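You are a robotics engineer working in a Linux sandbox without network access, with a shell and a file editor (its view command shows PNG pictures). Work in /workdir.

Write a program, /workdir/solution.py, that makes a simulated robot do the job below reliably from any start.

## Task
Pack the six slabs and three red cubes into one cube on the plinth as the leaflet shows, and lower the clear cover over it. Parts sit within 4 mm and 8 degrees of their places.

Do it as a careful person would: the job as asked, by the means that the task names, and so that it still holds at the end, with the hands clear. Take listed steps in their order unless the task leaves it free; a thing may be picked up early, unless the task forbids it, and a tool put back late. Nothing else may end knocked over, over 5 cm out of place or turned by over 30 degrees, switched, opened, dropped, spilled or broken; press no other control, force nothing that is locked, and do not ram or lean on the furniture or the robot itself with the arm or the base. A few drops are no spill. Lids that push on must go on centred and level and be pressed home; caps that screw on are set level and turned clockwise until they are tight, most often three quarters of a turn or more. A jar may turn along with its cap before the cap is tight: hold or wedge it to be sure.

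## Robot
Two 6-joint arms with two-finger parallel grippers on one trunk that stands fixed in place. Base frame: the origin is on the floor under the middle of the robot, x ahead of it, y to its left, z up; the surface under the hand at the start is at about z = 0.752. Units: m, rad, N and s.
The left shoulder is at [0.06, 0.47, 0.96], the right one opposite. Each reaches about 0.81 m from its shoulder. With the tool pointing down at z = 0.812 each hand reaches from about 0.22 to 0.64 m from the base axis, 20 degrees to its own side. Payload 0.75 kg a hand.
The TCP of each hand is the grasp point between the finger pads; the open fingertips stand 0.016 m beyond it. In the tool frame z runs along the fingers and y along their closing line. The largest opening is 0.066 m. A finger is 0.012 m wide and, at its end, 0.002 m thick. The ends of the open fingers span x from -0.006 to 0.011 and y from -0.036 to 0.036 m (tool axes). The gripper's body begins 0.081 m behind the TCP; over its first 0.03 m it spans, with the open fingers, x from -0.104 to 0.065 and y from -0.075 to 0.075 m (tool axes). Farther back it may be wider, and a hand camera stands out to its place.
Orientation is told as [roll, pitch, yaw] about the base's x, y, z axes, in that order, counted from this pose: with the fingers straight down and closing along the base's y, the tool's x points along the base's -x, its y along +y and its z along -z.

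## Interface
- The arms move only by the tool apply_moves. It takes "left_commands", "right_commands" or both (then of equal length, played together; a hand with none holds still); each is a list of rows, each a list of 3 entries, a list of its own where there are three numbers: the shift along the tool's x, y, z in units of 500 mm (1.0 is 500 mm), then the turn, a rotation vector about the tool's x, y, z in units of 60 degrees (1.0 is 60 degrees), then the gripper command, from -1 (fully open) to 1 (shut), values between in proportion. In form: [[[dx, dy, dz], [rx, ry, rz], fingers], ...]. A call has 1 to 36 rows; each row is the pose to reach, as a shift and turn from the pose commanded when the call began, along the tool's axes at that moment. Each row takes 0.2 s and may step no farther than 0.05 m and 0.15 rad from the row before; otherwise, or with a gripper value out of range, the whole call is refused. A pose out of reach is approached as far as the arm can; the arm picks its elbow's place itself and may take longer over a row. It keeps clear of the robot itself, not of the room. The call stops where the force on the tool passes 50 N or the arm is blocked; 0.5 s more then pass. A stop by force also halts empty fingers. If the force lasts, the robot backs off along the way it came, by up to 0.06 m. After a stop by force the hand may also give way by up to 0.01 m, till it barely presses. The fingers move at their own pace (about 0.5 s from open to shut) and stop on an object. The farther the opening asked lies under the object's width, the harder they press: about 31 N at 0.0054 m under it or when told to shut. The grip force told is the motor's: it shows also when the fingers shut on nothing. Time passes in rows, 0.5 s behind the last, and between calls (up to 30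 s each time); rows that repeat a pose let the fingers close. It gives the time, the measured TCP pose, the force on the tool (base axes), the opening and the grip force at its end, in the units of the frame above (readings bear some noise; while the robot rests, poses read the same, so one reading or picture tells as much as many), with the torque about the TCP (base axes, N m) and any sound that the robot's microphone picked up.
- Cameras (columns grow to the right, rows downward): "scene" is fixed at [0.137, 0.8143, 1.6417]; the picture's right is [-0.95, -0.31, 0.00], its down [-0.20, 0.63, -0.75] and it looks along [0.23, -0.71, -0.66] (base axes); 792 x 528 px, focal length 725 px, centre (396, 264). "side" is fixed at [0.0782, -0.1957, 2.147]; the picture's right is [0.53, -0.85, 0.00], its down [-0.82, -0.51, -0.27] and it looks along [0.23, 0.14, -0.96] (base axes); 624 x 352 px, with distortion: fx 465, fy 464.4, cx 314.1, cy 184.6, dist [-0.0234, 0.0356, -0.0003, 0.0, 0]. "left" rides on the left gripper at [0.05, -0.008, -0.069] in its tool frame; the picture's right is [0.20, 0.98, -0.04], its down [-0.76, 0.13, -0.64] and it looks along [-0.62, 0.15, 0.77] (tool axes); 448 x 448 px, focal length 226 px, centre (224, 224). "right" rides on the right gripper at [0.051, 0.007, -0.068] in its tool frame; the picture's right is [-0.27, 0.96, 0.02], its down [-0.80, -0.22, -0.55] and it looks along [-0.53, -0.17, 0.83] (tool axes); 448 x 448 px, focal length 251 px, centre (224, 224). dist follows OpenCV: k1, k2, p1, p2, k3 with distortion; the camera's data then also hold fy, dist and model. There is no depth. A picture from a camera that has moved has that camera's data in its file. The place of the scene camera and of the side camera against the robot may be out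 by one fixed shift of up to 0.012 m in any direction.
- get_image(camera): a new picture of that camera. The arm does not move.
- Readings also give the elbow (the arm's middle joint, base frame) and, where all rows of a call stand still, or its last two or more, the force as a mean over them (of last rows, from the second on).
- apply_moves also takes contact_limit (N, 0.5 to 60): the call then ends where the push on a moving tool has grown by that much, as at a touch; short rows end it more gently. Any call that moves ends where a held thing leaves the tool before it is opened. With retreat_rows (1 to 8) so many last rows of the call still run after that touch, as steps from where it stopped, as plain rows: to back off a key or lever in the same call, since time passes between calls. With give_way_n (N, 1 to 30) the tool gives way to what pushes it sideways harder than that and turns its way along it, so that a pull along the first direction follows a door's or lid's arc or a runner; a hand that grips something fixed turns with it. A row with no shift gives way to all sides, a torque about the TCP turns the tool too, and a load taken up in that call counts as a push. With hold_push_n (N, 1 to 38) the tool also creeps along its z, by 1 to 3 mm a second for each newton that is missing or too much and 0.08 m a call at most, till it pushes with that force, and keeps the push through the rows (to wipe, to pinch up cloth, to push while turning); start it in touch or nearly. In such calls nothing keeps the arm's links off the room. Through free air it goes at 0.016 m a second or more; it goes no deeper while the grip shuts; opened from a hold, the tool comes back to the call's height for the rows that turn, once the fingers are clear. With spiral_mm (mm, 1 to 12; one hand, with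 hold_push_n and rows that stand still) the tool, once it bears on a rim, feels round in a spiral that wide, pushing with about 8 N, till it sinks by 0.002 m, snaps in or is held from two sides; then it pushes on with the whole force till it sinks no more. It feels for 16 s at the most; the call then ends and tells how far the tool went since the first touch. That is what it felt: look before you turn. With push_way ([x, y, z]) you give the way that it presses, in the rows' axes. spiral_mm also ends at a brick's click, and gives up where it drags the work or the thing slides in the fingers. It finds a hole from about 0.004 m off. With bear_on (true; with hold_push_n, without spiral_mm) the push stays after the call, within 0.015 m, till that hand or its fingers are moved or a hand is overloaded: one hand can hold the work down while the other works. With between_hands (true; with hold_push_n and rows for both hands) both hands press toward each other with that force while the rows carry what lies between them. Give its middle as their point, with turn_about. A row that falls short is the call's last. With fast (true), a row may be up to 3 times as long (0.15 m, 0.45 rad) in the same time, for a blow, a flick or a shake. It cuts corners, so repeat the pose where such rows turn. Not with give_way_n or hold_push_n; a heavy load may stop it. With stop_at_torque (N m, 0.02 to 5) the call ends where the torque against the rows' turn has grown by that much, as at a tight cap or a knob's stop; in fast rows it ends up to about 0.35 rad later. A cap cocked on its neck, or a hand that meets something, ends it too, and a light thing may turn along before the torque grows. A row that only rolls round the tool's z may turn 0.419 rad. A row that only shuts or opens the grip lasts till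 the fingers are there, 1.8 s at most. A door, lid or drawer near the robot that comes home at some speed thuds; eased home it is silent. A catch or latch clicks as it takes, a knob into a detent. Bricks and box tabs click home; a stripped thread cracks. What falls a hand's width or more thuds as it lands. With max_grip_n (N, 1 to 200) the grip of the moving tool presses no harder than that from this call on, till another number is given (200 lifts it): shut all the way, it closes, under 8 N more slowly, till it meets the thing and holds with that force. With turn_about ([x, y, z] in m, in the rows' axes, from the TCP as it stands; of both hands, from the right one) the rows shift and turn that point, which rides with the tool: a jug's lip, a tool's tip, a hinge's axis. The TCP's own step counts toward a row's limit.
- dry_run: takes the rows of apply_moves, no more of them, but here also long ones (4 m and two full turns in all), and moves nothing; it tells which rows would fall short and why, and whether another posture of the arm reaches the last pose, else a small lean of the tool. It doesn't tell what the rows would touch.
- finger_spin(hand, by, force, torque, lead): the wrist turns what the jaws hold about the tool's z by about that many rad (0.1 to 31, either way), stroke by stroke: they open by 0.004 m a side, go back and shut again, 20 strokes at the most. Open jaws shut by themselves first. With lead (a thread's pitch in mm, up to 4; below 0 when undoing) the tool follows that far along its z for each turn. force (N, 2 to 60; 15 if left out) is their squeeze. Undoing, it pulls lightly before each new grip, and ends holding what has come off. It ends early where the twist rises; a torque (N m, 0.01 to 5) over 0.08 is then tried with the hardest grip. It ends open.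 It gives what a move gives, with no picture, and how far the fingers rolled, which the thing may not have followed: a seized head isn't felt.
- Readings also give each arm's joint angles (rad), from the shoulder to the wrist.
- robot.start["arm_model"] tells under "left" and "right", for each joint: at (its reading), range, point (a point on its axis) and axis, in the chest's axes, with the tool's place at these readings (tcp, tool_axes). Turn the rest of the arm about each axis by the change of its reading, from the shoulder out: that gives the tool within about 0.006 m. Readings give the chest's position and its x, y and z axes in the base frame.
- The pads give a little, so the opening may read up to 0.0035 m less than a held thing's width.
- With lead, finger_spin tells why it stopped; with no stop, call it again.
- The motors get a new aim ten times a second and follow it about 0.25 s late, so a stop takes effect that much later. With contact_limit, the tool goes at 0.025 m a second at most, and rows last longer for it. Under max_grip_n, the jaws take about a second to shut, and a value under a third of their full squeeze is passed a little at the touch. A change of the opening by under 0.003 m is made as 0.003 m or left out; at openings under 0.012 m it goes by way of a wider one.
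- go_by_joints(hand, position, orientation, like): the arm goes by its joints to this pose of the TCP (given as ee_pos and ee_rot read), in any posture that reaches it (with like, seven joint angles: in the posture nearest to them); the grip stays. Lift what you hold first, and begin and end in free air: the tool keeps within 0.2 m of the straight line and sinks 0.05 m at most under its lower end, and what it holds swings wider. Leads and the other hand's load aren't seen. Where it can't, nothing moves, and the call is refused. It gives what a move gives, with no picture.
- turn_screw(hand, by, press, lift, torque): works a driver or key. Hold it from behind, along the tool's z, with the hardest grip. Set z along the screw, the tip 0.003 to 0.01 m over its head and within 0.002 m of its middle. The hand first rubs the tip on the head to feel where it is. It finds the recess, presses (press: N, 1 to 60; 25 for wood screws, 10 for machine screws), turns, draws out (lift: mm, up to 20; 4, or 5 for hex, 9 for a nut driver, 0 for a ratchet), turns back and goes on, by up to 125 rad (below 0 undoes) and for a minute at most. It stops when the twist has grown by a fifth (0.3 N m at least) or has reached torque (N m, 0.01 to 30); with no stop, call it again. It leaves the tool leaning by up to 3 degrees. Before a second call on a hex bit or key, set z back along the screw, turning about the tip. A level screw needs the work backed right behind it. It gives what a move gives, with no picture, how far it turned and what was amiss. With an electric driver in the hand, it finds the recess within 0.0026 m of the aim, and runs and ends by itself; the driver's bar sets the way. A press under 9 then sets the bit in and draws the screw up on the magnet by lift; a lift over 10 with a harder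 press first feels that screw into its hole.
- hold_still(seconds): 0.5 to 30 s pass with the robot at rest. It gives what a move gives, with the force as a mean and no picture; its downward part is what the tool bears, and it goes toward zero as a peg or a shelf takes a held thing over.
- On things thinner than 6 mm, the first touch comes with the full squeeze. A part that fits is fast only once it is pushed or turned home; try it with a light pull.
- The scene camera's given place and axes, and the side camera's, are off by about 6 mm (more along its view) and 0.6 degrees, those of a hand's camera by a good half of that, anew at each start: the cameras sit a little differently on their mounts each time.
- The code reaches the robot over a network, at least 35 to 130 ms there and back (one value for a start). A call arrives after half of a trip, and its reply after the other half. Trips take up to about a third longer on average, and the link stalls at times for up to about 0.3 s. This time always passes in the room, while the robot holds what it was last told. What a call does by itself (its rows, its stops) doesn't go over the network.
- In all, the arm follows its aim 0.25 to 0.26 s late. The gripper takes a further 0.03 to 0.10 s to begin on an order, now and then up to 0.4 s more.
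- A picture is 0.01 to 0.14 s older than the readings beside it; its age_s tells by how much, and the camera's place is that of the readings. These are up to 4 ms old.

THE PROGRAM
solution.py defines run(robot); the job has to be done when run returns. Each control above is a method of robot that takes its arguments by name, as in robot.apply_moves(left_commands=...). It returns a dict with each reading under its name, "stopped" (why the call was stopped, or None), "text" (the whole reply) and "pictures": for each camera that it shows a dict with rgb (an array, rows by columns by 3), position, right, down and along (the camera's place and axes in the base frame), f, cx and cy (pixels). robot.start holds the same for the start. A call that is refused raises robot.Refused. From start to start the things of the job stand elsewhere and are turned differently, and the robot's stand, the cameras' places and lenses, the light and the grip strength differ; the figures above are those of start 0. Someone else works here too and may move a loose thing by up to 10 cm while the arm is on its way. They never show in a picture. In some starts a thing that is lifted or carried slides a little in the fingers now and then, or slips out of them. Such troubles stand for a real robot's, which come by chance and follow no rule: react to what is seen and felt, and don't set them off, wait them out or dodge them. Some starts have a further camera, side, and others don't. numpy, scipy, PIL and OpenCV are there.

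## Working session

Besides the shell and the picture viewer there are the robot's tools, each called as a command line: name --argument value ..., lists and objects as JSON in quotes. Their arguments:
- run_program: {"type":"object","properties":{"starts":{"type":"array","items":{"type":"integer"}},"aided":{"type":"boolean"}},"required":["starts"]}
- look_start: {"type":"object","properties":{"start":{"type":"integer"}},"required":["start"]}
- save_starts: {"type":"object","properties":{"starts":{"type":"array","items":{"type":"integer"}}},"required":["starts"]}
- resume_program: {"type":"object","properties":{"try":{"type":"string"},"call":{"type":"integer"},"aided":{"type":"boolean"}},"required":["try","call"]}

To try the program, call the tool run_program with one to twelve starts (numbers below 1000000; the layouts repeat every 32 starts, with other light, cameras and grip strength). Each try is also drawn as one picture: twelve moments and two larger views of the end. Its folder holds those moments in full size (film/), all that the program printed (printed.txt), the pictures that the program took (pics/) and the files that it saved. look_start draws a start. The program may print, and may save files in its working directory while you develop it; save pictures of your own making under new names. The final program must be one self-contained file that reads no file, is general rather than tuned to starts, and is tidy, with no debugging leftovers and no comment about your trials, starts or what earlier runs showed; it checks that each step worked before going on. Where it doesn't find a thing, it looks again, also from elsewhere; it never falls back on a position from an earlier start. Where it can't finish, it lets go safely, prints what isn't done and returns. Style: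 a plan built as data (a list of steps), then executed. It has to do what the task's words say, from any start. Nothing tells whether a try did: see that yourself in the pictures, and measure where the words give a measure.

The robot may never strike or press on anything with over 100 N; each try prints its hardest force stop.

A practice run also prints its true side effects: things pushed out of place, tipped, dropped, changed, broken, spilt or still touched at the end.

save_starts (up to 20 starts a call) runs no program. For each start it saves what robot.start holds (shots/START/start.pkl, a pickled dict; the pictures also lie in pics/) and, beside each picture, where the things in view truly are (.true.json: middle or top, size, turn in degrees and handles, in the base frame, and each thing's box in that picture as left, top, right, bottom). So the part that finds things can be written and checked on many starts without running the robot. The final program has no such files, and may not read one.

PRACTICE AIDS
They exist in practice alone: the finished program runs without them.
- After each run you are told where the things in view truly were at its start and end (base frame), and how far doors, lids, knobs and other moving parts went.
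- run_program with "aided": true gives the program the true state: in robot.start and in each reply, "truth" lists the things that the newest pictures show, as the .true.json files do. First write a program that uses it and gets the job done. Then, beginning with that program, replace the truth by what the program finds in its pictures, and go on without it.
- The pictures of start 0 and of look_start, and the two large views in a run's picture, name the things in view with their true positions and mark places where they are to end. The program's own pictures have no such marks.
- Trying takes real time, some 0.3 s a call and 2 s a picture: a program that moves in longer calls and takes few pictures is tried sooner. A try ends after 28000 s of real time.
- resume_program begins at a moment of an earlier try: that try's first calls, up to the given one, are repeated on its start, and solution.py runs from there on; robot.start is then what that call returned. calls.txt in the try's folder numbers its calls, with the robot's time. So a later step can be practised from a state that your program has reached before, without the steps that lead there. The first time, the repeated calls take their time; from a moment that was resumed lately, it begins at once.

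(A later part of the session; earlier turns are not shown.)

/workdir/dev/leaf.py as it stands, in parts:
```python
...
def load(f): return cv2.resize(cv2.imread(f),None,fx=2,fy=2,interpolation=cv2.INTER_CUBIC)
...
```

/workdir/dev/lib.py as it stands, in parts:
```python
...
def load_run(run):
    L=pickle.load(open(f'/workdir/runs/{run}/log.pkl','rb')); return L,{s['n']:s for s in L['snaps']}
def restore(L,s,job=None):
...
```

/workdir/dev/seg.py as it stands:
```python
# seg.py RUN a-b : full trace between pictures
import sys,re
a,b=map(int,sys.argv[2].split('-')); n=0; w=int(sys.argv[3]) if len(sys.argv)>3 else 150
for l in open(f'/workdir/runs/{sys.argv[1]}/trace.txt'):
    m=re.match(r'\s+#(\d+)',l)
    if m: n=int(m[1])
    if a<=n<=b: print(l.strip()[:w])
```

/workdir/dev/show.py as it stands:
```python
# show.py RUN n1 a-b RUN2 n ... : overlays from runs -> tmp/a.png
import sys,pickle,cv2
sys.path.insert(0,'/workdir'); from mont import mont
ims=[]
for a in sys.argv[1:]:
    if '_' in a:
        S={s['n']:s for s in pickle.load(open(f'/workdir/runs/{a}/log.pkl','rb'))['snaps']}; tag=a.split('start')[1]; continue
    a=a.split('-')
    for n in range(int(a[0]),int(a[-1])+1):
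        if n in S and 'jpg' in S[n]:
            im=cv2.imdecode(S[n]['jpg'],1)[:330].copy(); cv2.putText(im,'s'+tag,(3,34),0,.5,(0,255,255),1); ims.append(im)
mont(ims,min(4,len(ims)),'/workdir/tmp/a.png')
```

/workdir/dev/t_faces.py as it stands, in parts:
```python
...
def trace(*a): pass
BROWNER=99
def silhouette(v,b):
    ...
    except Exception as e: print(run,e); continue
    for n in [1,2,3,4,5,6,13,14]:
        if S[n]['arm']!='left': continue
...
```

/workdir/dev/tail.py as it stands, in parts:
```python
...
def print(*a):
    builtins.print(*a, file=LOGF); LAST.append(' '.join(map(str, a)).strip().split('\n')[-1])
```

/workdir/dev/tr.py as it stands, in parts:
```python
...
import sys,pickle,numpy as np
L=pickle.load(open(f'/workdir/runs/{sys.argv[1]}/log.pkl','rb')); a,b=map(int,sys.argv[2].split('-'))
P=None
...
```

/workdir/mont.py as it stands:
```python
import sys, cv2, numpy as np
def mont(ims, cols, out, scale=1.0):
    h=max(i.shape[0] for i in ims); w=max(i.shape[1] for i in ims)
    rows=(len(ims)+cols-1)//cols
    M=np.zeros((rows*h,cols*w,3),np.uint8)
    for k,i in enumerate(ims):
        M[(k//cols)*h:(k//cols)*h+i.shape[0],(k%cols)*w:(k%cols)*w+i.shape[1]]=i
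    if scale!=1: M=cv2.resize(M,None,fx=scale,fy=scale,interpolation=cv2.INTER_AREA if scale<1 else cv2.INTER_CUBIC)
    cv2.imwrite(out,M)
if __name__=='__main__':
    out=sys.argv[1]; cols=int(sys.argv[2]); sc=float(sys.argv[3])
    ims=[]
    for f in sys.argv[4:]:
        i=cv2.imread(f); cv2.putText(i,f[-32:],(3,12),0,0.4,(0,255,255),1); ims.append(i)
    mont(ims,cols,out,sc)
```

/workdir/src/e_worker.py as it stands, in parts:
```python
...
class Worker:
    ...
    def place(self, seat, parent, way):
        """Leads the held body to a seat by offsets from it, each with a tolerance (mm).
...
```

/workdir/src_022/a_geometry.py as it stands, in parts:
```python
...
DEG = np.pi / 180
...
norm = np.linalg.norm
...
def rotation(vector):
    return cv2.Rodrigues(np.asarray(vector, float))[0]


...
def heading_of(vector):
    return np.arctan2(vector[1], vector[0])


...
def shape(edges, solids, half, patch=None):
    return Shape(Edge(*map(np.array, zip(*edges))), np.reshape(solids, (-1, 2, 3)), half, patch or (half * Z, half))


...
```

```bash
cd /workdir/dev && cat > t_faces2.py <<'EOF'
import glob,pickle,numpy as np,cv2,sys
sys.path.insert(0,'/workdir')
from mont import mont
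R=[]
for f in sorted(glob.glob('/workdir/tmp/faces/*.pkl')): R+=pickle.load(open(f,'rb'))
def hsv(p):
    if len(p)==0: return np.full(3,np.nan)
    h=cv2.cvtColor(np.float32(np.median(p,0))[None,None]/255,cv2.COLOR_RGB2HSV)[0,0]; h[0]=(h[0]+180)%360-180; return h
def deep(r):
    p=np.vstack(r[5]); h=cv2.cvtColor(np.float32(p)[None]/255,cv2.COLOR_RGB2HSV)[0]; h[:,0]=(h[:,0]+180)%360-180
    return np.percentile(h[:,0],25)
import collections
by=collections.defaultdict(list)
for r in R: by[r[0]].append(r)
ims=[]
for run,rs in by.items():
    T=np.array([hsv(r[5][0]) for r in rs]); S=np.array([hsv(r[5][1]) for r in rs]); D=np.array([deep(r) for r in rs])
    ref=np.median(T[:,0]); sref=np.nanmedian(S[:,0])
    for r,t,s,d in zip(rs,T,S,D):
        if t[0]>ref+6:
            print(len(ims),run,r[1],'d%.0f'%(r[3]*1e3),'top %+.0f %.2f %.2f | side %+.0f %.2f %.2f n%d | q25 %+.0f'%(t[0]-ref,t[1],t[2],s[0]-sref,s[1],s[2],len(r[5][1]),d-np.median(D)))
            im=cv2.resize(r[6][...,::-1],None,fx=2,fy=2); cv2.putText(im,str(len(ims)),(2,14),0,.5,(0,255,255),1); ims.append(im)
mont(ims,8,'/workdir/tmp/b.png')
EOF
python3 t_faces2.py
```

```text
0 014_start38 4 d13 top +8 0.43 0.93 | side +0 0.86 0.27 n81 | q25 -1
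1 015_start42 4 d15 top +11 0.45 1.00 | side -1 0.82 0.24 n76 | q25 -1
2 015_start71 4 d11 top +11 0.26 0.92 | side -2 0.72 0.21 n115 | q25 -3
3 017_start128 4 d15 top +10 0.33 0.95 | side -0 0.80 0.27 n114 | q25 -0
4 017_start135 4 d11 top +9 0.34 0.92 | side -0 0.68 0.27 n116 | q25 -3
5 020_start138 3 d12 top +8 0.39 1.00 | side -2 0.76 0.53 n121 | q25 +4
6 020_start138 4 d13 top +27 0.34 1.00 | side -1 0.83 0.36 n113 | q25 -5
7 020_start140 3 d67 top +6 0.43 1.00 | side -1 0.78 0.47 n228 | q25 +1
8 022_start167 4 d11 top +7 0.54 0.97 | side -2 0.88 0.25 n126 | q25 -2
9 022_start18 4 d6 top +9 0.27 0.97 | side -0 0.71 0.18 n118 | q25 -3
10 022_start18 4 d6 top +7 0.31 0.95 | side +3 0.81 0.36 n111 | q25 -0
11 022_start19 4 d7 top +11 0.23 0.95 | side -0 0.96 0.18 n137 | q25 -1
12 022_start20 4 d5 top +11 0.37 0.96 | side +0 0.75 0.43 n165 | q25 -1
13 023_start199 4 d11 top +16 0.20 1.00 | side -2 0.70 0.29 n189 | q25 -2
14 023_start50 4 d3 top +7 0.42 0.91 | side +1 0.81 0.19 n173 | q25 -2
15 024_start51 2 d11 top +7 0.53 0.93 | side -4 0.97 0.12 n157 | q25 -2
16 024_start51 13 d3 top +7 0.51 0.99 | side -2 0.83 0.20 n733 | q25 -2
17 024_start51 14 d2 top +7 0.51 0.87 | side -3 0.96 0.11 n973 | q25 -3
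18 024_start52 4 d4 top +12 0.35 1.00 | side -0 0.87 0.47 n107 | q25 -1
```

View /workdir/tmp/b.png

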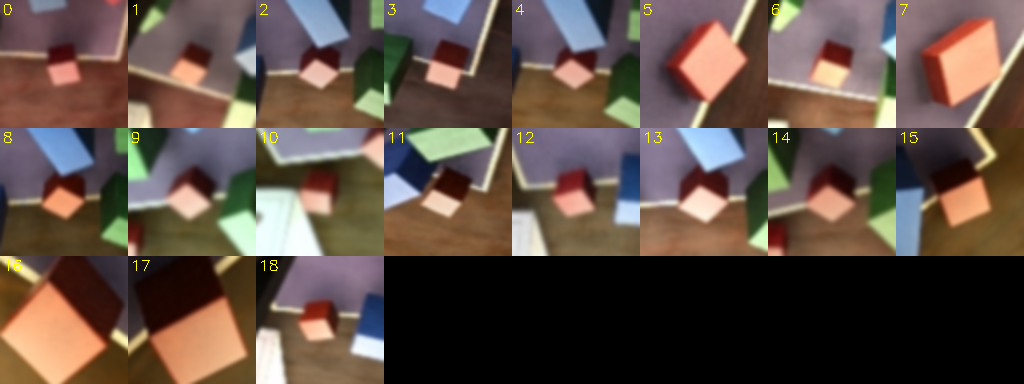

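```bash
cd /workdir && grep -c WEED runs/*/trace.txt | grep -v ':0' ; grep WEED runs/*/trace.txt | cut -c1-170 | head -30; cat dev/t_hue.py; ls runs | tr '\n' ' ' | cut -c1-1500
```

```text
runs/012_start1/trace.txt:1
runs/012_start5/trace.txt:1
runs/013_start7/trace.txt:1
runs/014_start32/trace.txt:1
runs/014_start37/trace.txt:1
runs/014_start45/trace.txt:1
runs/015_start33/trace.txt:1
runs/015_start42/trace.txt:1
runs/015_start77/trace.txt:1
runs/016_start102/trace.txt:1
runs/016_start108/trace.txt:1
runs/016_start33/trace.txt:1
runs/020_start134/trace.txt:1
runs/020_start138/trace.txt:1
runs/020_start160/trace.txt:1
runs/020_start161/trace.txt:1
runs/022_start20/trace.txt:1
runs/023_start197/trace.txt:1
runs/023_start199/trace.txt:1
runs/023_start50/trace.txt:2
runs/024_start197/trace.txt:1
runs/024_start203/trace.txt:1
runs/024_start51/trace.txt:2
runs/012_start1/trace.txt:   #1 c20 l k7 F:blu10/94/7 | P1.0,0.24,7 | F:blu10/93/6 | P1.0,0.24,8 | F:blu10/99/7 | P1.0,0.18,7 | P1.0,0.24,10 | F:gre10/96/8 | P1.0,0.20,9 
runs/012_start5/trace.txt:   #1 c20 l k5 F:blu10/93/6 | P1.0,0.12,7 | F:blu10/99/7 | P1.0,0.11,7 | F:gre10/96/8 | P1.0,0.17,7 | P1.0,0.17,8 | F:red10/99/7 | P1.0,0.16,9 |
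runs/013_start7/trace.txt:   #28 c107 r k12 bl6/9 bl10/9 gr7/9 co3/6 cr5/9 cr9/9 re10/7 bo3/5 bo2/7 | WEED
runs/014_start32/trace.txt:   #4 c27 l k8 bl10/9 bl10/9 gr4/9 pl1/8 re10/9 re10/9 re10/8 bo6/9 | WEED
runs/014_start37/trace.txt:   #1 c20 l k6 F:blu10/96/5 | P1.0,0.13,6 | P1.0,0.11,7 | F:blu10/89/5 | P1.0,0.12,6 | P1.0,0.10,8 | P1.0,0.11,8 | F:gre10/96/8 | P1.0,0.18,8 |
runs/014_start45/trace.txt:   #1 c20 l k6 F:blu10/96/4 | P1.0,0.14,8 | F:blu10/99/4 | P1.0,0.11,7 | F:blu10/98/7 | P1.0,0.14,4 | F:blu10/96/5 | P1.0,0.14,7 | P1.0,0.15,7 
runs/015_start33/trace.txt:   #1 c20 l k7 F:blu10/94/7 | P1.0,0.28,8 | F:blu10/99/7 | P1.0,0.13,7 | F:blu10/92/7 | P1.0,0.28,9 | F:gre10/96/7 | P1.0,0.21,8 | F:gre10/96/5
runs/015_start42/trace.txt:   #112 c339 l k12 bl10/9 gr3/9 gr8/9 pl3/9 cr4/8 re10/9 re10/9 bo5/9 | F:red10/99/7 | P1.0,0.10,9 | P1.0,0.10,8 | WEED
runs/015_start77/trace.txt:   #1 c20 l k5 F:blu10/96/6 | P1.0,0.13,7 | F:blu10/99/5 | P1.0,0.20,7 | P1.0,0.19,7 | P1.0,0.13,6 | F:gre10/99/8 | P1.0,0.15,5 | F:red10/99/7 
runs/016_start102/trace.txt:   #4 c27 l k8 bl10/9 bl10/9 gr6/9 gr10/8 pl4/8 re10/9 re10/9 re10/9 bo5/9 | WEED
runs/016_start108/trace.txt:   #1 c20 l k6 F:blu10/97/7 | P1.0,0.13,7 | F:blu10/96/6 | P1.0,0.15,5 | F:blu10/94/7 | P1.0,0.15,7 | F:blu10/95/6 | P1.0,0.15,9 | F:gre10/96/
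runs/016_start33/trace.txt:   #1 c20 l k7 F:blu10/92/7 | P1.0,0.29,8 | F:blu10/99/7 | P1.0,0.13,7 | F:blu10/85/6 | F:blu10/94/7 | P1.0,0.29,9 | F:gre10/99/7 | P1.0,0.22,8
runs/020_start134/trace.txt:   #4 c27 l k8 bl10/9 bl10/9 gr6/9 gr10/9 pl2/9 re10/9 re8/9 re10/9 bo5/9 | WEED
runs/020_start138/trace.txt:   #51 c175 l k12 bl4/9 gr2/9 re10/9 re10/9 bo3/8 | WEED
runs/020_start160/trace.txt:   #4 c27 l k8 bl10/9 bl9/9 gr7/9 pl1/7 re10/9 re9/9 re10/8 bo5/9 | WEED
runs/020_start161/trace.txt:   #1 c20 l k6 F:blu10/94/7 | P1.0,0.28,8 | F:blu10/99/7 | P1.0,0.18,7 | F:blu10/93/6 | P1.0,0.19,6 | P1.0,0.19,5 | F:gre10/88/7 | F:gre10/96/
runs/022_start20/trace.txt:   #101 c318 l k12 bl9/9 bl10/9 re9/9 bo2/9 | WEED
runs/023_start197/trace.txt:   #1 c20 l k5 F:blu10/91/6 | P1.0,0.13,7 | F:blu10/95/5 | P1.0,0.12,7 | F:blu10/76/5 | F:blu10/95/6 | P1.0,0.12,6 | F:blu10/93/6 | P1.0,0.14,
runs/023_start199/trace.txt:   #26 c103 r k12 bl10/9 bl10/9 gr7/9 co5/4 cr5/9 cr9/8 re10/9 bo3/4 bo2/6 | bl10/9 bl10/9 gr7/9 cr5/9 cr9/8 re10/9 bo2/6 | WEED
runs/023_start50/trace.txt:   #4 c27 l k7 bl10/9 bl8/7 gr10/9 gr10/9 re10/9 re10/9 re10/9 bo6/9 | AGAIN blue 0.82/0.75>0.99/7 | WEED
runs/023_start50/trace.txt:   #45 c167 l k12 bl6/9 bl3/9 gr4/9 gr10/9 re10/9 re10/9 re7/9 bo4/9 | WEED
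runs/024_start197/trace.txt:   #1 c20 l k5 F:blu10/95/7 | P1.0,0.14,7 | F:blu10/95/5 | P1.0,0.13,7 | F:blu10/95/6 | P1.0,0.13,6 | F:blu10/92/6 | P1.0,0.14,6 | F:blu10/99/
runs/024_start203/trace.txt:   #48 c187 l k12 bl1/6 bl1/9 gr4/8 gr7/3 re8/9 re9/9 bo2/8 | bl1/6 bl1/9 gr4/8 re8/9 re9/9 bo2/8 | WEED
runs/024_start51/trace.txt:   #81 c268 l k12 bl10/9 bl9/9 gr2/9 gr10/9 pl7/9 cr6/9 re10/9 re9/9 bo6/9 | WEED
runs/024_start51/trace.txt:   #185 c553 l k12 re9/9 bo2/5 | re9/9 | WEED
from lib import *
L,S=load_run(sys.argv[1]); j=None; H={}
for n in S:
    j=restore(L,S[n],j); v=None
    for i,b in enumerate(b for b in j.scene.bodies if b.kind=='red'):
        if b.known and b.parent is j.table:
            v=v or View(picture(S[n]),j.arm)
            if j.scene.sample(v,[b])[1][0]>.9: H.setdefault((i,j.arm.side),[]).append('%d:%.0f'%(n,j.scene.hue(v,b)))
    if n in(184,185): print(n,[round(j.scene.footing(b)*1e3,1) for b in j.scene.known('red')])
for k,v in H.items(): print(k,*v)
002_start1 003_start0 004_start2 005_start0 005_start1 005_start10 005_start11 005_start14 005_start2 005_start3 005_start4 005_start5 005_start6 005_start7 005_start9 006_start0 006_start1 006_start2 007_start0 008_start0 008_start1 008_start2 008_start3 008_start4 008_start5 009_start0 009_start1 009_start2 009_start3 009_start4 009_start5 010_start0 010_start1 010_start10 010_start11 010_start12 010_start3 010_start4 010_start5 010_start6 010_start7 010_start8 010_start9 011_start1 012_start1 012_start10 012_start11 012_start13 012_start14 012_start15 012_start4 012_start5 012_start7 012_start8 013_start11 013_start13 013_start15 013_start3 013_start4 013_start7 014_start32 014_start34 014_start37 014_start38 014_start39 014_start40 014_start41 014_start43 014_start44 014_start45 015_start33 015_start35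 015_start36 015_start42 015_start46 015_start47 015_start66 015_start69 015_start71 015_start75 015_start76 015_start77 016_start100 016_start101 016_start102 016_start106 016_start108 016_start109 016_start111 016_start33 016_start76 016_start97 017_start106 017_start128 017_start129 017_start130 017_start131 017_start132 017_start133 017_start135 017_start137 017_start143 018_start131 019_start131 020_start134 020_start136 020_start138 020_start139 020_start140 020_start141 020_start142 020_start160 020_start161 020_start163 021_start131 022_start16 022_start162 022_start164 022_start165 022_start167 022_start17 022_start18 022_start19 022_start20 022_start21 023_start196
```

```bash
cd /workdir && python3 - <<'EOF'
import glob,json,collections
for f in sorted(glob.glob('shots/*/pics/*scene*.true.json'),key=lambda s:int(s.split('/')[1])):
    T=json.load(open(f)); T=T if isinstance(T,list) else T.get('things',T)
    print(f.split('/')[1],[(t['name'],[round(c,2) for c in t.get('centre',t.get('top',[0]))]) for t in T if not any(k in t['name'] for k in('slab','red','plinth','cover','board','leaflet'))])
EOF
```

```text
0 [('yellow square', [0.47, 0.68, 0.76]), ('purple small triangle', [0.47, 0.75, 0.76]), ('teal small triangle', [0.47, 0.6, 0.77]), ('blue large triangle', [0.58, 0.76, 0.76])]
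1 [('cherry puzzle frame', [0.51, -0.4, 0.78]), ('upper cherry bar', [0.51, -0.4, 0.77]), ('lower cherry bar', [0.51, -0.4, 0.77])]
2 [('ell-shaped cube piece', [0.47, 0.39, 0.77]), ('cherry puzzle frame', [0.5, -0.35, 0.8]), ('upper cherry bar', [0.5, -0.35, 0.78])]
3 [('ell-shaped cube piece', [0.46, 0.31, 0.75]), ('cherry puzzle frame', [0.55, -0.42, 0.78]), ('upper cherry bar', [0.55, -0.43, 0.77])]
4 [('ell-shaped cube piece', [0.45, 0.4, 0.75]), ('left-screw cube piece', [0.55, 0.37, 0.77]), ('small corner cube piece', [0.42, 0.48, 0.75]), ('three-way cube piece', [0.62, 0.43, 0.77])]
5 [('ell-shaped cube piece', [0.42, 0.29, 0.76]), ('left-screw cube piece', [0.49, 0.27, 0.76]), ('small corner cube piece', [0.38, 0.38, 0.75])]
7 [('ell-shaped cube piece', [0.46, 0.39, 0.75]), ('left-screw cube piece', [0.55, 0.36, 0.76])]
9 [('yellow square', [0.46, 0.66, 0.76]), ('purple small triangle', [0.46, 0.74, 0.76]), ('teal small triangle', [0.45, 0.58, 0.76]), ('blue large triangle', [0.57, 0.74, 0.76]), ('tangram tray', [0.56, 0.63, 0.76])]
10 [('yellow square', [0.51, 0.69, 0.76]), ('purple small triangle', [0.52, 0.77, 0.76]), ('teal small triangle', [0.5, 0.61, 0.76]), ('tangram tray', [0.61, 0.65, 0.76]), ('blue large triangle', [0.63, 0.76, 0.76])]
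11 [('ell-shaped cube piece', [0.47, 0.47, 0.76]), ('left-screw cube piece', [0.54, 0.44, 0.77]), ('cherry puzzle frame', [0.55, -0.28, 0.79])]
12 [('ell-shaped cube piece', [0.45, 0.33, 0.75]), ('left-screw cube piece', [0.53, 0.29, 0.76]), ('small corner cube piece', [0.43, 0.41, 0.76])]
14 [('ell-shaped cube piece', [0.42, 0.4, 0.75]), ('left-screw cube piece', [0.5, 0.37, 0.76]), ('small corner cube piece', [0.39, 0.48, 0.76])]
```

```bash
cd /workdir/dev && sed -i 's/^BROWNER=99/import lib; lib.BROWNER=99; lib.trace=trace/' t_faces.py && sed -i 's/for n in \[1,2,3,4,5,6,13,14\]:/for n in [1,2,3,4,5]:/' t_faces.py && (export OPENBLAS_NUM_THREADS=1; ls ../tmp/faces | sed 's/.pkl//' > ../tmp/facelist; nohup sh -c 'cat ../tmp/facelist | xargs -P 1 -n 1 python3 t_faces.py' > ../tmp/faces.log 2>&1 &) ; cd /workdir; python3 dev/seg.py 024_start52 186-222 200
```

```text
#186 c571 l k13 bl6/9 gr10/9 pl3/9 cr9/9 re6/9 bo6/9 bo2/9
#187 c573 l k13 bl6/9 gr7/9 pl4/8 co9/8 cr10/9 re7/9 bo4/9 bo6/9
SEEN [344.0 12.6] cr[0.5 -0.7 0.7] y-1 t0 re[0.6 -0.4 0.3] y-0 t0 re[-0.0 0.0 0.0] y0 t0 gr[0.4 -0.9 0.4] y-0 t0 bl[0.2 -0.6 0.5] y-0 t0 cr[0.5 -1.7 0.7] y0 t0 gr[0.5 -1.4 0.9] y0 t0 bl[0.5 -0.8 0.0] 
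TRUE [342.0 15.0] cr[0.7 -0.8 -0.0] y0 t0 re[1.2 0.3 -0.0] y0 t0 re[1.2 -0.8 -0.1] y1 t0 gr[0.7 -0.2 -0.1] y0 t0 bl[0.4 -0.3 -0.1] y0 t0 cr[0.7 -1.0 -0.2] y0 t0 gr[0.5 -0.6 -1.1] y28 t0 bl[0.8 -0.5 -0
STEP lower the cover over the cube call 573 k 1.002
grip right cover [547.3 -215.1 789.9] lean 10 -10 w [23.7 37.7] cost 0.4
#188 c577 r k13 gr2/9 pl1/9 co8/7 re5/9 bo10/6 bo3/9
#189 c580 r k13 co7/9 bo7/5 bo2/9 | co7/9 bo2/9
miss [-0.0 1.0 1.2] [0.4 0.1 0.2]
#190 c582 r k13 co6/9 bo7/4 bo1/9 | co6/9 bo1/9
miss [0.2 1.1 0.6] [0.3 0.2 0.0]
gripped [23.7 22.6]
#191 c585 r k13 bl4/9 cr5/9 re7/9 bo3/9
#192 c587 r k13 bl4/9 gr2/0 pl0/9 cr7/9 re7/9 bo3/9 | bl4/9 pl0/9 cr7/9 re7/9 bo3/9
hold cover 0.84>0.86 [-0.  -0.8  0.1  0.1 -0.  -0.1]
#193 c589 r k13 bl4/9 gr2/0 pl0/9 cr6/9 re7/9 bo3/9 | bl4/9 pl0/9 cr6/9 re7/9 bo3/9
miss [-0.1 1.3 3.2] [0.5 -0.0 -0.2] held [12.4 -0.9 64.5] [-9.7 0.4]
#194 c591 r k13 bl5/9 gr2/9 pl0/6 cr5/9 re7/9 bo2/9
miss [0.2 1.2 4.3] [0.3 -0.0 -0.1] held [12.4 -0.9 64.5] [-9.7 0.4]
#195 c593 r k13 bl5/9 gr2/9 pl0/9 cr5/9 re7/9 bo2/9
miss [1.2 2.8 4.2] [0.6 -0.2 -0.2] held [12.4 -0.9 64.5] [-9.7 0.4]
#196 c595 r k13 bl4/9 gr3/4 pl0/8 cr6/9 re7/9 bo3/9 | bl4/9 pl0/9 cr6/9 re7/9 bo3/9
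miss [-1.3 -1.5 -4.0] [-0.7 0.6 -0.2] held [12.4 -0.9 64.5] [-9.7 0.4]
#197 c597 r k13 bl4/9 gr2/9 pl0/8 cr6/9 re7/9 bo3/9
miss [1.6 0.8 -3.5] [-0.2 0.2 -0.3] held [12.4 -0.9 64.5] [-9.7 0.4]
#198 c599 r k13 bl4/9 cr5/9 re7/9 bo3/9
#199 c601 r k13 bl4/9 gr1/2 pl0/9 cr7/9 re7/9 bo3/9 | bl4/9 pl0/9 cr7/9 re7/9 bo3/9
hold cover 0.85>0.86 [ 0. -0. -0.  0.  0. -0.]
#200 c603 r k13 bl4/9 gr3/7 pl0/9 cr6/9 re7/9 bo3/9
miss [-0.0 0.8 3.3] [0.2 0.0 -0.2] held [12.4 -0.9 64.5] [-9.7 0.4]
#201 c605 r k13 bl4/9 gr2/9 pl0/9 cr5/9 re7/9 bo2/9
miss [0.3 1.1 3.3] [0.2 -0.1 -0.1] held [12.4 -0.9 64.5] [-9.7 0.4]
#202 c606 r k13 bl5/9 gr2/9 pl0/7 cr5/9 re7/9 bo2/9
miss [0.3 1.0 -0.5] [0.1 -0.1 -0.1] held [12.4 -0.9 64.5] [-9.7 0.4]
#203 c608 r k13 bl5/9 gr2/9 pl0/7 cr5/9 re7/9 bo2/9
miss [0.3 1.0 -0.4] [0.1 -0.1 -0.1] held [12.4 -0.9 64.5] [-9.7 0.4]
#204 c610 r k13 bl5/9 gr2/9 pl0/7 cr5/9 re7/9 bo2/9
miss [0.2 1.0 -0.3] [0.1 -0.2 -0.1] held [12.4 -0.9 64.5] [-9.7 0.4]
#205 c612 r k13 bl5/9 gr2/9 pl0/7 cr5/9 re7/9 bo2/9
miss [0.2 1.0 -0.3] [0.1 -0.2 -0.1] held [12.4 -0.9 64.5] [-9.7 0.4]
#206 c614 r k13 bl5/9 gr2/9 pl0/7 cr5/9 re7/9 bo2/9
miss [0.2 0.9 -0.3] [0.0 -0.2 -0.2] held [12.4 -0.9 64.5] [-9.7 0.4]
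#207 c616 r k13 bl5/9 gr2/9 pl0/6 cr5/9 re7/9 bo2/9
miss [0.2 0.9 -0.3] [0.0 -0.2 -0.2] held [12.4 -0.9 64.5] [-9.7 0.4]
#208 c617 r k13 bl4/9 gr2/9 pl0/7 cr5/9 re7/9 bo2/9
miss [0.2 0.9 -4.3] [0.0 -0.2 -0.2] held [12.4 -0.9 64.5] [-9.7 0.4]
#209 c619 r k13 bl4/9 gr4/8 pl0/9 cr5/9 re7/9 bo2/9
miss [-2.0 -2.3 -3.6] [-0.6 0.2 -0.1] held [12.4 -0.9 64.5] [-9.7 0.4]
#210 c621 r k13 bl4/9 gr3/9 pl0/6 cr5/9 re7/9 bo2/9
miss [0.2 0.1 -2.5] [-0.1 -0.3 -0.4] held [12.4 -0.9 64.5] [-9.7 0.4]
#211 c623 r k13 bl5/9 gr2/9 pl0/9 cr5/9 re6/9 bo2/9
miss [1.1 1.9 1.1] [0.5 -0.6 -0.3] held [12.4 -0.9 64.5] [-9.7 0.4]
#212 c625 r k13 bl4/9 gr3/8 pl0/9 cr5/9 re6/9 bo2/9
miss [-0.4 -0.4 1.0] [0.1 -0.3 -0.2] held [12.4 -0.9 64.5] [-9.7 0.4]
#213 c626 r k13 bl4/9 gr3/8 pl0/8 cr5/9 re6/9 bo2/9
miss [-0.4 -0.4 -3.0] [0.1 -0.2 -0.1] held [12.4 -0.9 64.5] [-9.7 0.4]
#214 c628 r k13 bl4/9 gr4/9 pl0/7 cr5/9 re6/9 bo2/9
miss [-1.1 -1.5 -3.0] [-0.1 -0.0 -0.1] held [12.4 -0.9 64.5] [-9.7 0.4]
#215 c630 r k13 bl5/9 gr3/8 pl0/9 cr5/9 re6/9 bo2/9
miss [-0.1 -0.4 -2.1] [0.2 -0.2 -0.2] held [12.4 -0.9 64.5] [-9.7 0.4]
#216 c632 r k13 bl5/9 gr2/9 pl0/9 cr5/9 re6/9 bo2/9
miss [0.1 -0.2 -1.7] [0.3 -0.3 -0.2] held [12.4 -0.9 64.5] [-9.7 0.4]
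#217 c634 r k13 bl5/9 gr3/8 pl0/9 cr5/9 re6/9 bo2/8
miss [0.1 0.5 4.1] [0.3 -0.0 -0.0] held [12.4 -0.9 64.5] [-9.7 0.4]
#218 c636 r k13 bl5/7 gr3/4 pl0/9 cr5/5 re6/4 bo2/8 | bl5/7 pl0/9 cr5/5 bo2/8 | AGAIN plinth 0.69/0.35>0.87/14
miss [1.3 0.9 0.8] [0.6 -0.4 -0.9] held [12.4 -0.9 64.5] [-9.7 0.4]
#219 c638 r k13 bl5/9 gr2/5 pl0/3 cr5/9 re6/9 bo2/8 | bl5/9 gr2/5 cr5/9 re6/9 bo2/8
miss [-0.6 -2.2 0.7] [0.1 0.0 -0.9] held [12.4 -0.9 64.5] [-9.7 0.4]
#220 c640 r k13 bl5/9 gr3/5 pl0/3 cr5/9 re6/9 bo2/8 | bl5/8 cr5/9 re6/9 bo2/8
miss [0.2 -0.9 0.8] [0.3 -0.1 -0.9] held [12.4 -0.9 64.5] [-9.7 0.4]
#221 c642 r k13 bl5/5 gr7/2 pl0/6 cr5/2 re7/1 bo2/8 | pl0/9 bo2/8
miss [-4.4 -4.7 -18.7] [-1.6 1.2 -1.3] held [12.4 -0.9 64.5] [-9.7 0.4]
Setback in 'lower the cover over the cube': the cover caught on something
STEP square up the cube call 642 k 1.002
#222 c646 r k13 bo2/9
```

```bash
cd /workdir; python3 dev/show.py 024_start52 194 195 198 201 203 205 208 209 212 215 218 220
```

```text
(no output)
```

View /workdir/tmp/a.png

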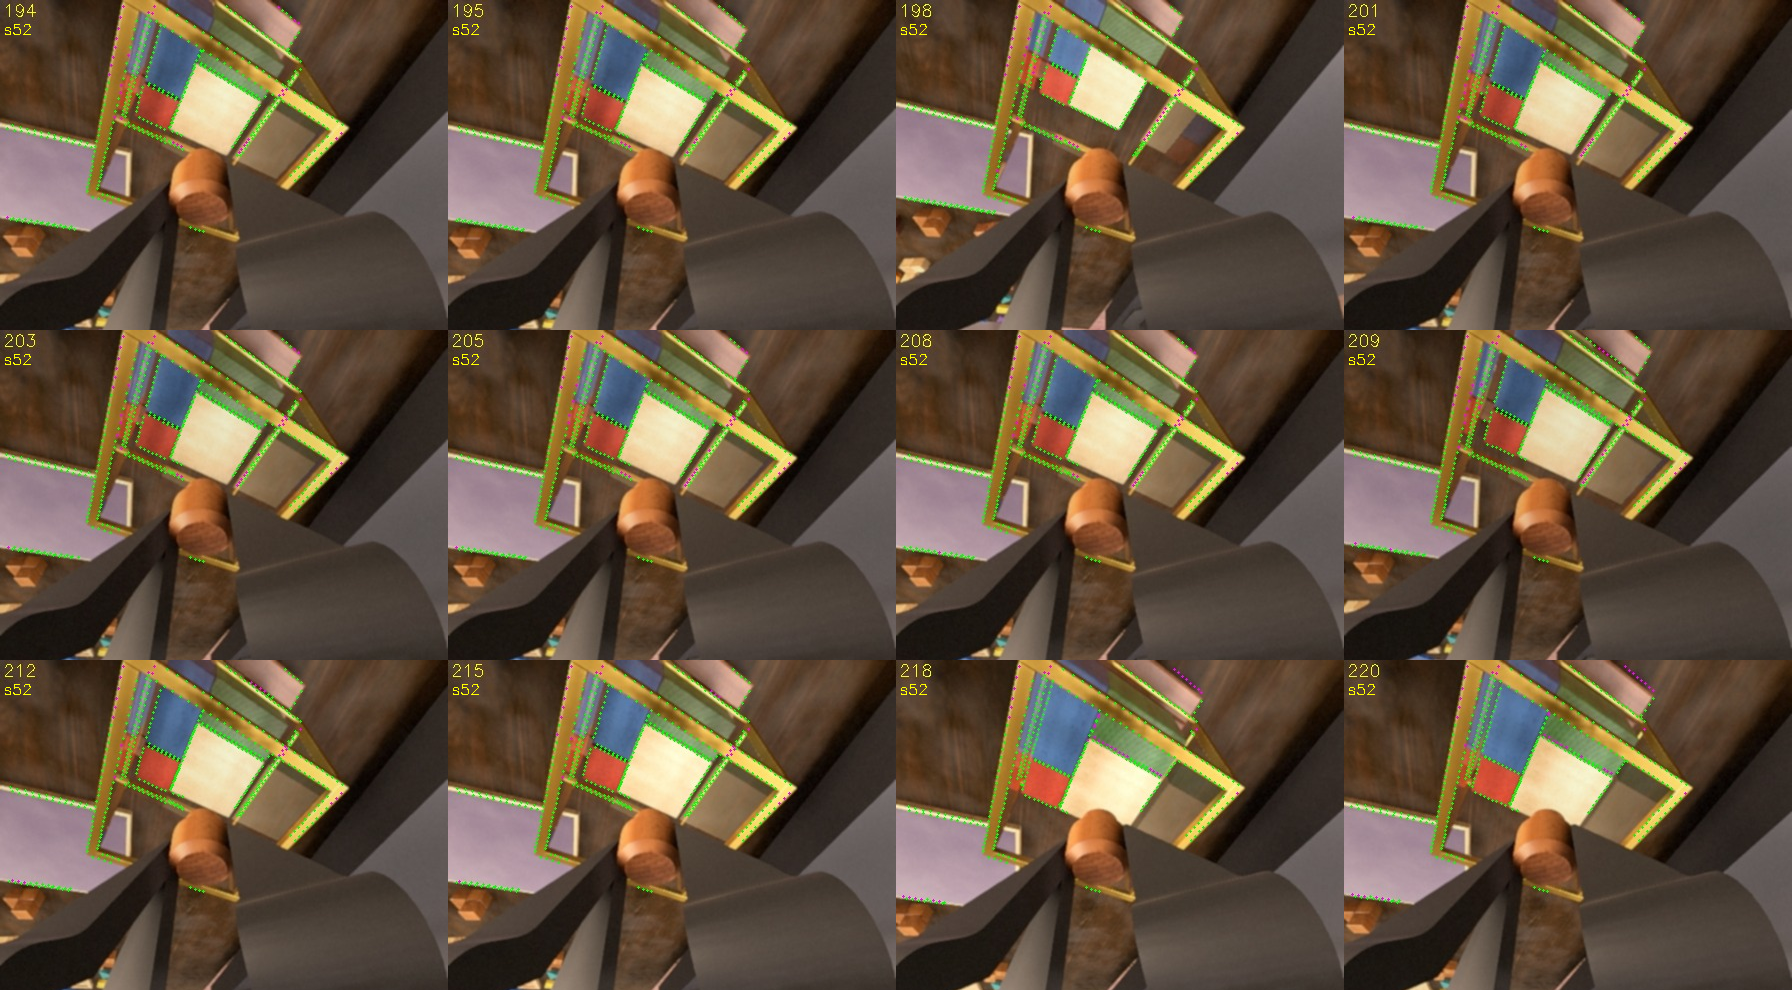

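```bash
cd /workdir/dev; cat t_entry.py; cat > t_true.py <<'EOF'
from lib import *
L,S=load_run(sys.argv[1]); a,b=map(int,sys.argv[2].split('-')); j=None
f=lambda a,k=1e3:'['+' '.join('%.1f'%v for v in np.ravel(a)*k)+']'
P0=None
for n in range(a,b+1):
    T=S[n]['truth']; j=restore(L,S[n+1],j)
    pl=[t for t in T if 'plinth' in t['name']]
    if pl and P0 is None: P0=pl[0]
    if P0 is None: continue
    yaw=np.degrees(heading_of(j.plinth.place()[:3,0])); yaw+=(P0['yaw']-yaw+45)%90-45
    out=[]
    for t in T:
        d=(np.array(t['centre'])-P0['centre'])@rotation(yaw*DEG*Z)
        if norm(d[:2])<.06 and (d[2]>.05 or 'plinth' in t['name']): out.append((t['name'].replace('clear ','')[:3],'%s y%.1f t%.1f'%(f(d),(t['yaw']-yaw+45)%90-45,(t['tilt']+45)%90-45)))
    print(n,*[a+b for a,b in sorted(out)])
EOF
OPENBLAS_NUM_THREADS=1 python3 t_true.py 024_start52 191-222
```

```text
from t_end import *
np.set_printoptions(precision=1)
for run in sys.argv[1:]:
    if not os.path.exists(f'../runs/{run}/log.pkl'): continue
    L,S=load_run(run); j=None; out=[]
    for n in sorted(S):
        j=restore(L,S[n],j)
        if j.held is j.cover and n+1 in S:
            j=restore(L,S[n+1],j) if 0 else j
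            c=j.misfit(j.cover,j.cover_seat()); top=68*j.scene.size.value[0]; z=c[2]*1e3-top
            if -6<z<5:
                r=fine(j,S[n]['truth']); T=[t for t in S[n]['truth'] or [] if 'cover' in t['name']]
                lean=np.degrees(np.arccos(-j.arm.tool.place()[2,2])); yaw=(np.degrees(heading_of(j.cover.value[:3,0]))+45)%90-45
                if r and r[1] is not None: out.append('#%d z%.0f %s'%(n,z,r[1]-r[0].mean(0)))
                else: out.append('#%d'%n)
    print(run[4:],'lean %.0f yaw %.0f'%(lean,yaw) if out else '',*out[:9])
191 blu[24.8 -12.5 56.0] y0.0 t0.0 cre[-11.3 11.0 68.0] y0.0 t0.0 cub[0.0 0.0 0.0] y0.0 t0.0 gre[-11.5 -24.6 55.0] y28.0 t0.0 red[24.7 25.2 68.0] y1.0 t0.0
192 blu[24.8 -12.5 56.0] y0.0 t0.0 cre[-11.3 11.0 68.0] y0.0 t0.0 cub[0.0 0.0 0.0] y0.0 t0.0 gre[-11.5 -24.6 55.0] y28.0 t0.0 red[24.7 25.2 68.0] y1.0 t0.0
193 blu[24.8 -12.5 56.0] y0.0 t0.0 cre[-11.3 11.0 68.0] y0.0 t0.0 cub[0.0 0.0 0.0] y0.0 t0.0 gre[-11.5 -24.6 55.0] y28.0 t0.0 red[24.7 25.2 68.0] y1.0 t0.0
194 blu[24.8 -12.5 56.0] y0.0 t0.0 cre[-11.3 11.0 68.0] y0.0 t0.0 cub[0.0 0.0 0.0] y0.0 t0.0 gre[-11.5 -24.6 55.0] y28.0 t0.0 red[24.7 25.2 68.0] y1.0 t0.0
195 blu[24.8 -12.5 56.0] y0.0 t0.0 cre[-11.3 11.0 68.0] y0.0 t0.0 cub[0.0 0.0 0.0] y0.0 t0.0 gre[-11.5 -24.6 55.0] y28.0 t0.0 red[24.7 25.2 68.0] y1.0 t0.0
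196 blu[24.8 -12.5 56.0] y0.0 t0.0 cre[-11.3 11.0 68.0] y0.0 t0.0 cub[0.0 0.0 0.0] y0.0 t0.0 gre[-11.5 -24.6 55.0] y28.0 t0.0 red[24.7 25.2 68.0] y1.0 t0.0
197 blu[24.8 -12.5 56.0] y0.0 t0.0 cre[-11.3 11.0 68.0] y0.0 t0.0 cub[0.0 0.0 0.0] y0.0 t0.0 gre[-11.5 -24.6 55.0] y28.0 t0.0 red[24.7 25.2 68.0] y1.0 t0.0
198 blu[24.8 -12.5 56.0] y0.0 t0.0 cre[-11.3 11.0 68.0] y0.0 t0.0 cub[0.0 0.0 0.0] y0.0 t0.0 gre[-11.5 -24.6 55.0] y28.0 t0.0 red[24.7 25.2 68.0] y1.0 t0.0
199 blu[24.8 -12.5 56.0] y0.0 t0.0 cre[-11.3 11.0 68.0] y0.0 t0.0 cub[0.0 0.0 0.0] y0.0 t0.0 gre[-11.5 -24.6 55.0] y28.0 t0.0 red[24.7 25.2 68.0] y1.0 t0.0
200 blu[24.8 -12.5 56.0] y0.0 t0.0 cre[-11.3 11.0 68.0] y0.0 t0.0 cub[0.0 0.0 0.0] y0.0 t0.0 gre[-11.5 -24.6 55.0] y28.0 t0.0 red[24.7 25.2 68.0] y1.0 t0.0
201 blu[24.8 -12.5 56.0] y0.0 t0.0 cre[-11.3 11.0 68.0] y0.0 t0.0 cub[0.0 0.0 0.0] y0.0 t0.0 gre[-11.5 -24.6 55.0] y28.0 t0.0 red[24.7 25.2 68.0] y1.0 t0.0
202 blu[24.8 -12.5 56.0] y0.0 t0.0 cre[-11.3 11.0 68.0] y0.0 t0.0 cub[0.0 0.0 0.0] y0.0 t0.0 gre[-11.5 -24.6 55.0] y28.0 t0.0 red[24.7 25.2 68.0] y1.0 t0.0
203 blu[24.8 -12.5 56.0] y0.0 t0.0 cre[-11.3 11.0 68.0] y0.0 t0.0 cub[0.0 0.0 0.0] y0.0 t0.0 gre[-11.5 -24.6 55.0] y28.0 t0.0 red[24.7 25.2 68.0] y1.0 t0.0
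204 blu[24.8 -12.5 56.0] y0.0 t0.0 cre[-11.3 11.0 68.0] y0.0 t0.0 cub[0.0 0.0 0.0] y0.0 t0.0 gre[-11.5 -24.6 55.0] y28.0 t0.0 red[24.7 25.2 68.0] y1.0 t0.0
205 blu[24.8 -12.5 56.0] y0.0 t0.0 cre[-11.3 11.0 68.0] y0.0 t0.0 cub[0.0 0.0 0.0] y0.0 t0.0 gre[-11.5 -24.6 55.0] y28.0 t0.0 red[24.7 25.2 68.0] y1.0 t0.0
206 blu[24.8 -12.5 56.0] y0.0 t0.0 cre[-11.3 11.0 68.0] y0.0 t0.0 cub[0.0 0.0 0.0] y0.0 t0.0 gre[-11.5 -24.6 55.0] y28.0 t0.0 red[24.7 25.2 68.0] y1.0 t0.0
207 blu[24.8 -12.5 56.0] y0.0 t0.0 cre[-11.3 11.0 68.0] y0.0 t0.0 cub[0.0 0.0 0.0] y0.0 t0.0 gre[-11.5 -24.6 55.0] y28.0 t0.0 red[24.7 25.2 68.0] y1.0 t0.0
208 blu[24.8 -12.5 56.0] y0.0 t0.0 cre[-11.3 11.0 68.0] y0.0 t0.0 cub[0.0 0.0 0.0] y0.0 t0.0 gre[-11.5 -24.6 55.0] y28.0 t0.0 red[24.7 25.2 68.0] y1.0 t0.0
209 blu[24.8 -12.5 56.0] y0.0 t0.0 cre[-11.3 11.0 68.0] y0.0 t0.0 cub[0.0 0.0 0.0] y0.0 t0.0 gre[-11.5 -24.6 55.0] y28.0 t0.0 red[24.7 25.2 68.0] y1.0 t0.0
210 blu[24.8 -12.5 56.0] y0.0 t0.0 cre[-11.3 11.0 68.0] y0.0 t0.0 cub[0.0 0.0 0.0] y0.0 t0.0 gre[-11.5 -24.6 55.0] y28.0 t0.0 red[24.7 25.2 68.0] y1.0 t0.0
211 blu[24.8 -12.5 56.0] y0.0 t0.0 cre[-11.3 11.0 68.0] y0.0 t0.0 cub[0.0 0.0 0.0] y0.0 t0.0 gre[-11.5 -24.6 55.0] y28.0 t0.0 red[24.7 25.2 68.0] y1.0 t0.0
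212 blu[24.8 -12.5 56.0] y0.0 t0.0 cre[-11.3 11.0 68.0] y0.0 t0.0 cub[0.0 0.0 0.0] y0.0 t0.0 gre[-11.5 -24.6 55.0] y28.0 t0.0 red[24.7 25.2 68.0] y1.0 t0.0
213 blu[24.8 -12.5 56.0] y0.0 t0.0 cre[-11.3 11.0 68.0] y0.0 t0.0 cub[0.0 0.0 0.0] y0.0 t0.0 gre[-11.5 -24.6 55.0] y28.0 t0.0 red[24.7 25.2 68.0] y1.0 t0.0
214 blu[24.8 -12.5 56.0] y0.0 t0.0 cre[-11.3 11.0 68.0] y0.0 t0.0 cub[0.0 0.0 0.0] y0.0 t0.0 gre[-11.5 -24.6 55.0] y28.0 t0.0 red[24.7 25.2 68.0] y1.0 t0.0
215 blu[24.8 -12.5 56.0] y0.0 t0.0 cre[-11.3 11.0 68.0] y0.0 t0.0 cub[0.0 0.0 0.0] y0.0 t0.0 gre[-11.5 -24.6 55.0] y28.0 t0.0 red[24.7 25.2 68.0] y1.0 t0.0
216 blu[24.8 -12.5 56.0] y0.0 t0.0 cre[-11.3 11.0 68.0] y0.0 t0.0 cub[0.0 0.0 0.0] y0.0 t0.0 gre[-11.5 -24.6 55.0] y28.0 t0.0 red[24.7 25.2 68.0] y1.0 t0.0
217 blu[24.8 -12.5 56.0] y0.0 t0.0 cre[-11.3 11.0 68.0] y0.0 t0.0 cub[0.0 0.0 0.0] y0.0 t0.0 gre[-11.5 -24.6 55.0] y28.0 t0.0 red[24.7 25.2 68.0] y1.0 t0.0
218 blu[24.8 -12.5 56.0] y0.0 t0.0 cre[-11.3 11.0 68.0] y0.0 t0.0 cub[0.0 0.0 0.0] y0.0 t0.0 gre[-11.5 -24.6 55.0] y28.0 t0.0 red[24.7 25.2 68.0] y1.0 t0.0
219 blu[24.8 -12.5 56.0] y0.0 t0.0 cre[-11.3 11.0 68.0] y0.0 t0.0 cub[0.0 0.0 0.0] y0.0 t0.0 gre[-11.5 -24.6 55.0] y28.0 t0.0 red[24.7 25.2 68.0] y1.0 t0.0
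220 blu[24.8 -12.5 56.0] y0.0 t0.0 cre[-11.3 11.0 68.0] y0.0 t0.0 cub[0.0 0.0 0.0] y0.0 t0.0 gre[-11.5 -24.6 55.0] y28.0 t0.0 red[24.7 25.2 68.0] y1.0 t0.0
221 blu[24.8 -12.5 56.0] y0.0 t0.0 cre[-11.3 11.0 68.0] y0.0 t0.0 cub[0.0 0.0 0.0] y0.0 t0.0 gre[-11.5 -24.6 55.0] y28.0 t0.0 red[24.7 25.2 68.0] y1.0 t0.0
222 blu[24.8 -12.5 56.0] y0.0 t0.0 cre[-11.3 11.0 68.0] y0.0 t0.0 cub[0.0 0.0 0.0] y0.0 t0.0 gre[-11.5 -24.6 55.0] y28.0 t0.0 red[24.7 25.2 68.0] y1.0 t0.0
```

```bash
cd /workdir/dev; cat > raw.py <<'EOF'
# raw.py RUN x0,y0,x1,y1 zoom n... -> tmp/b.png
import sys,pickle,cv2
sys.path.insert(0,'/workdir'); from mont import mont
S={s['n']:s for s in pickle.load(open(f'/workdir/runs/{sys.argv[1]}/log.pkl','rb'))['snaps']}
x0,y0,x1,y1=map(int,sys.argv[2].split(',')); z=float(sys.argv[3]); ims=[]
for n in map(int,sys.argv[4:]):
    im=cv2.resize(cv2.imdecode(S[n]['png'],1)[y0:y1,x0:x1,::-1],None,fx=z,fy=z,interpolation=cv2.INTER_CUBIC); cv2.putText(im,str(n),(3,16),0,.6,(0,255,255),1); ims.append(im)
mont(ims,min(len(ims),max(1,int(1900//ims[0].shape[1]))),'/workdir/tmp/b.png')
EOF
python3 raw.py 024_start52 70,0,360,250 2.1 197 208 217 218 220 221
```

```text
(no output)
```

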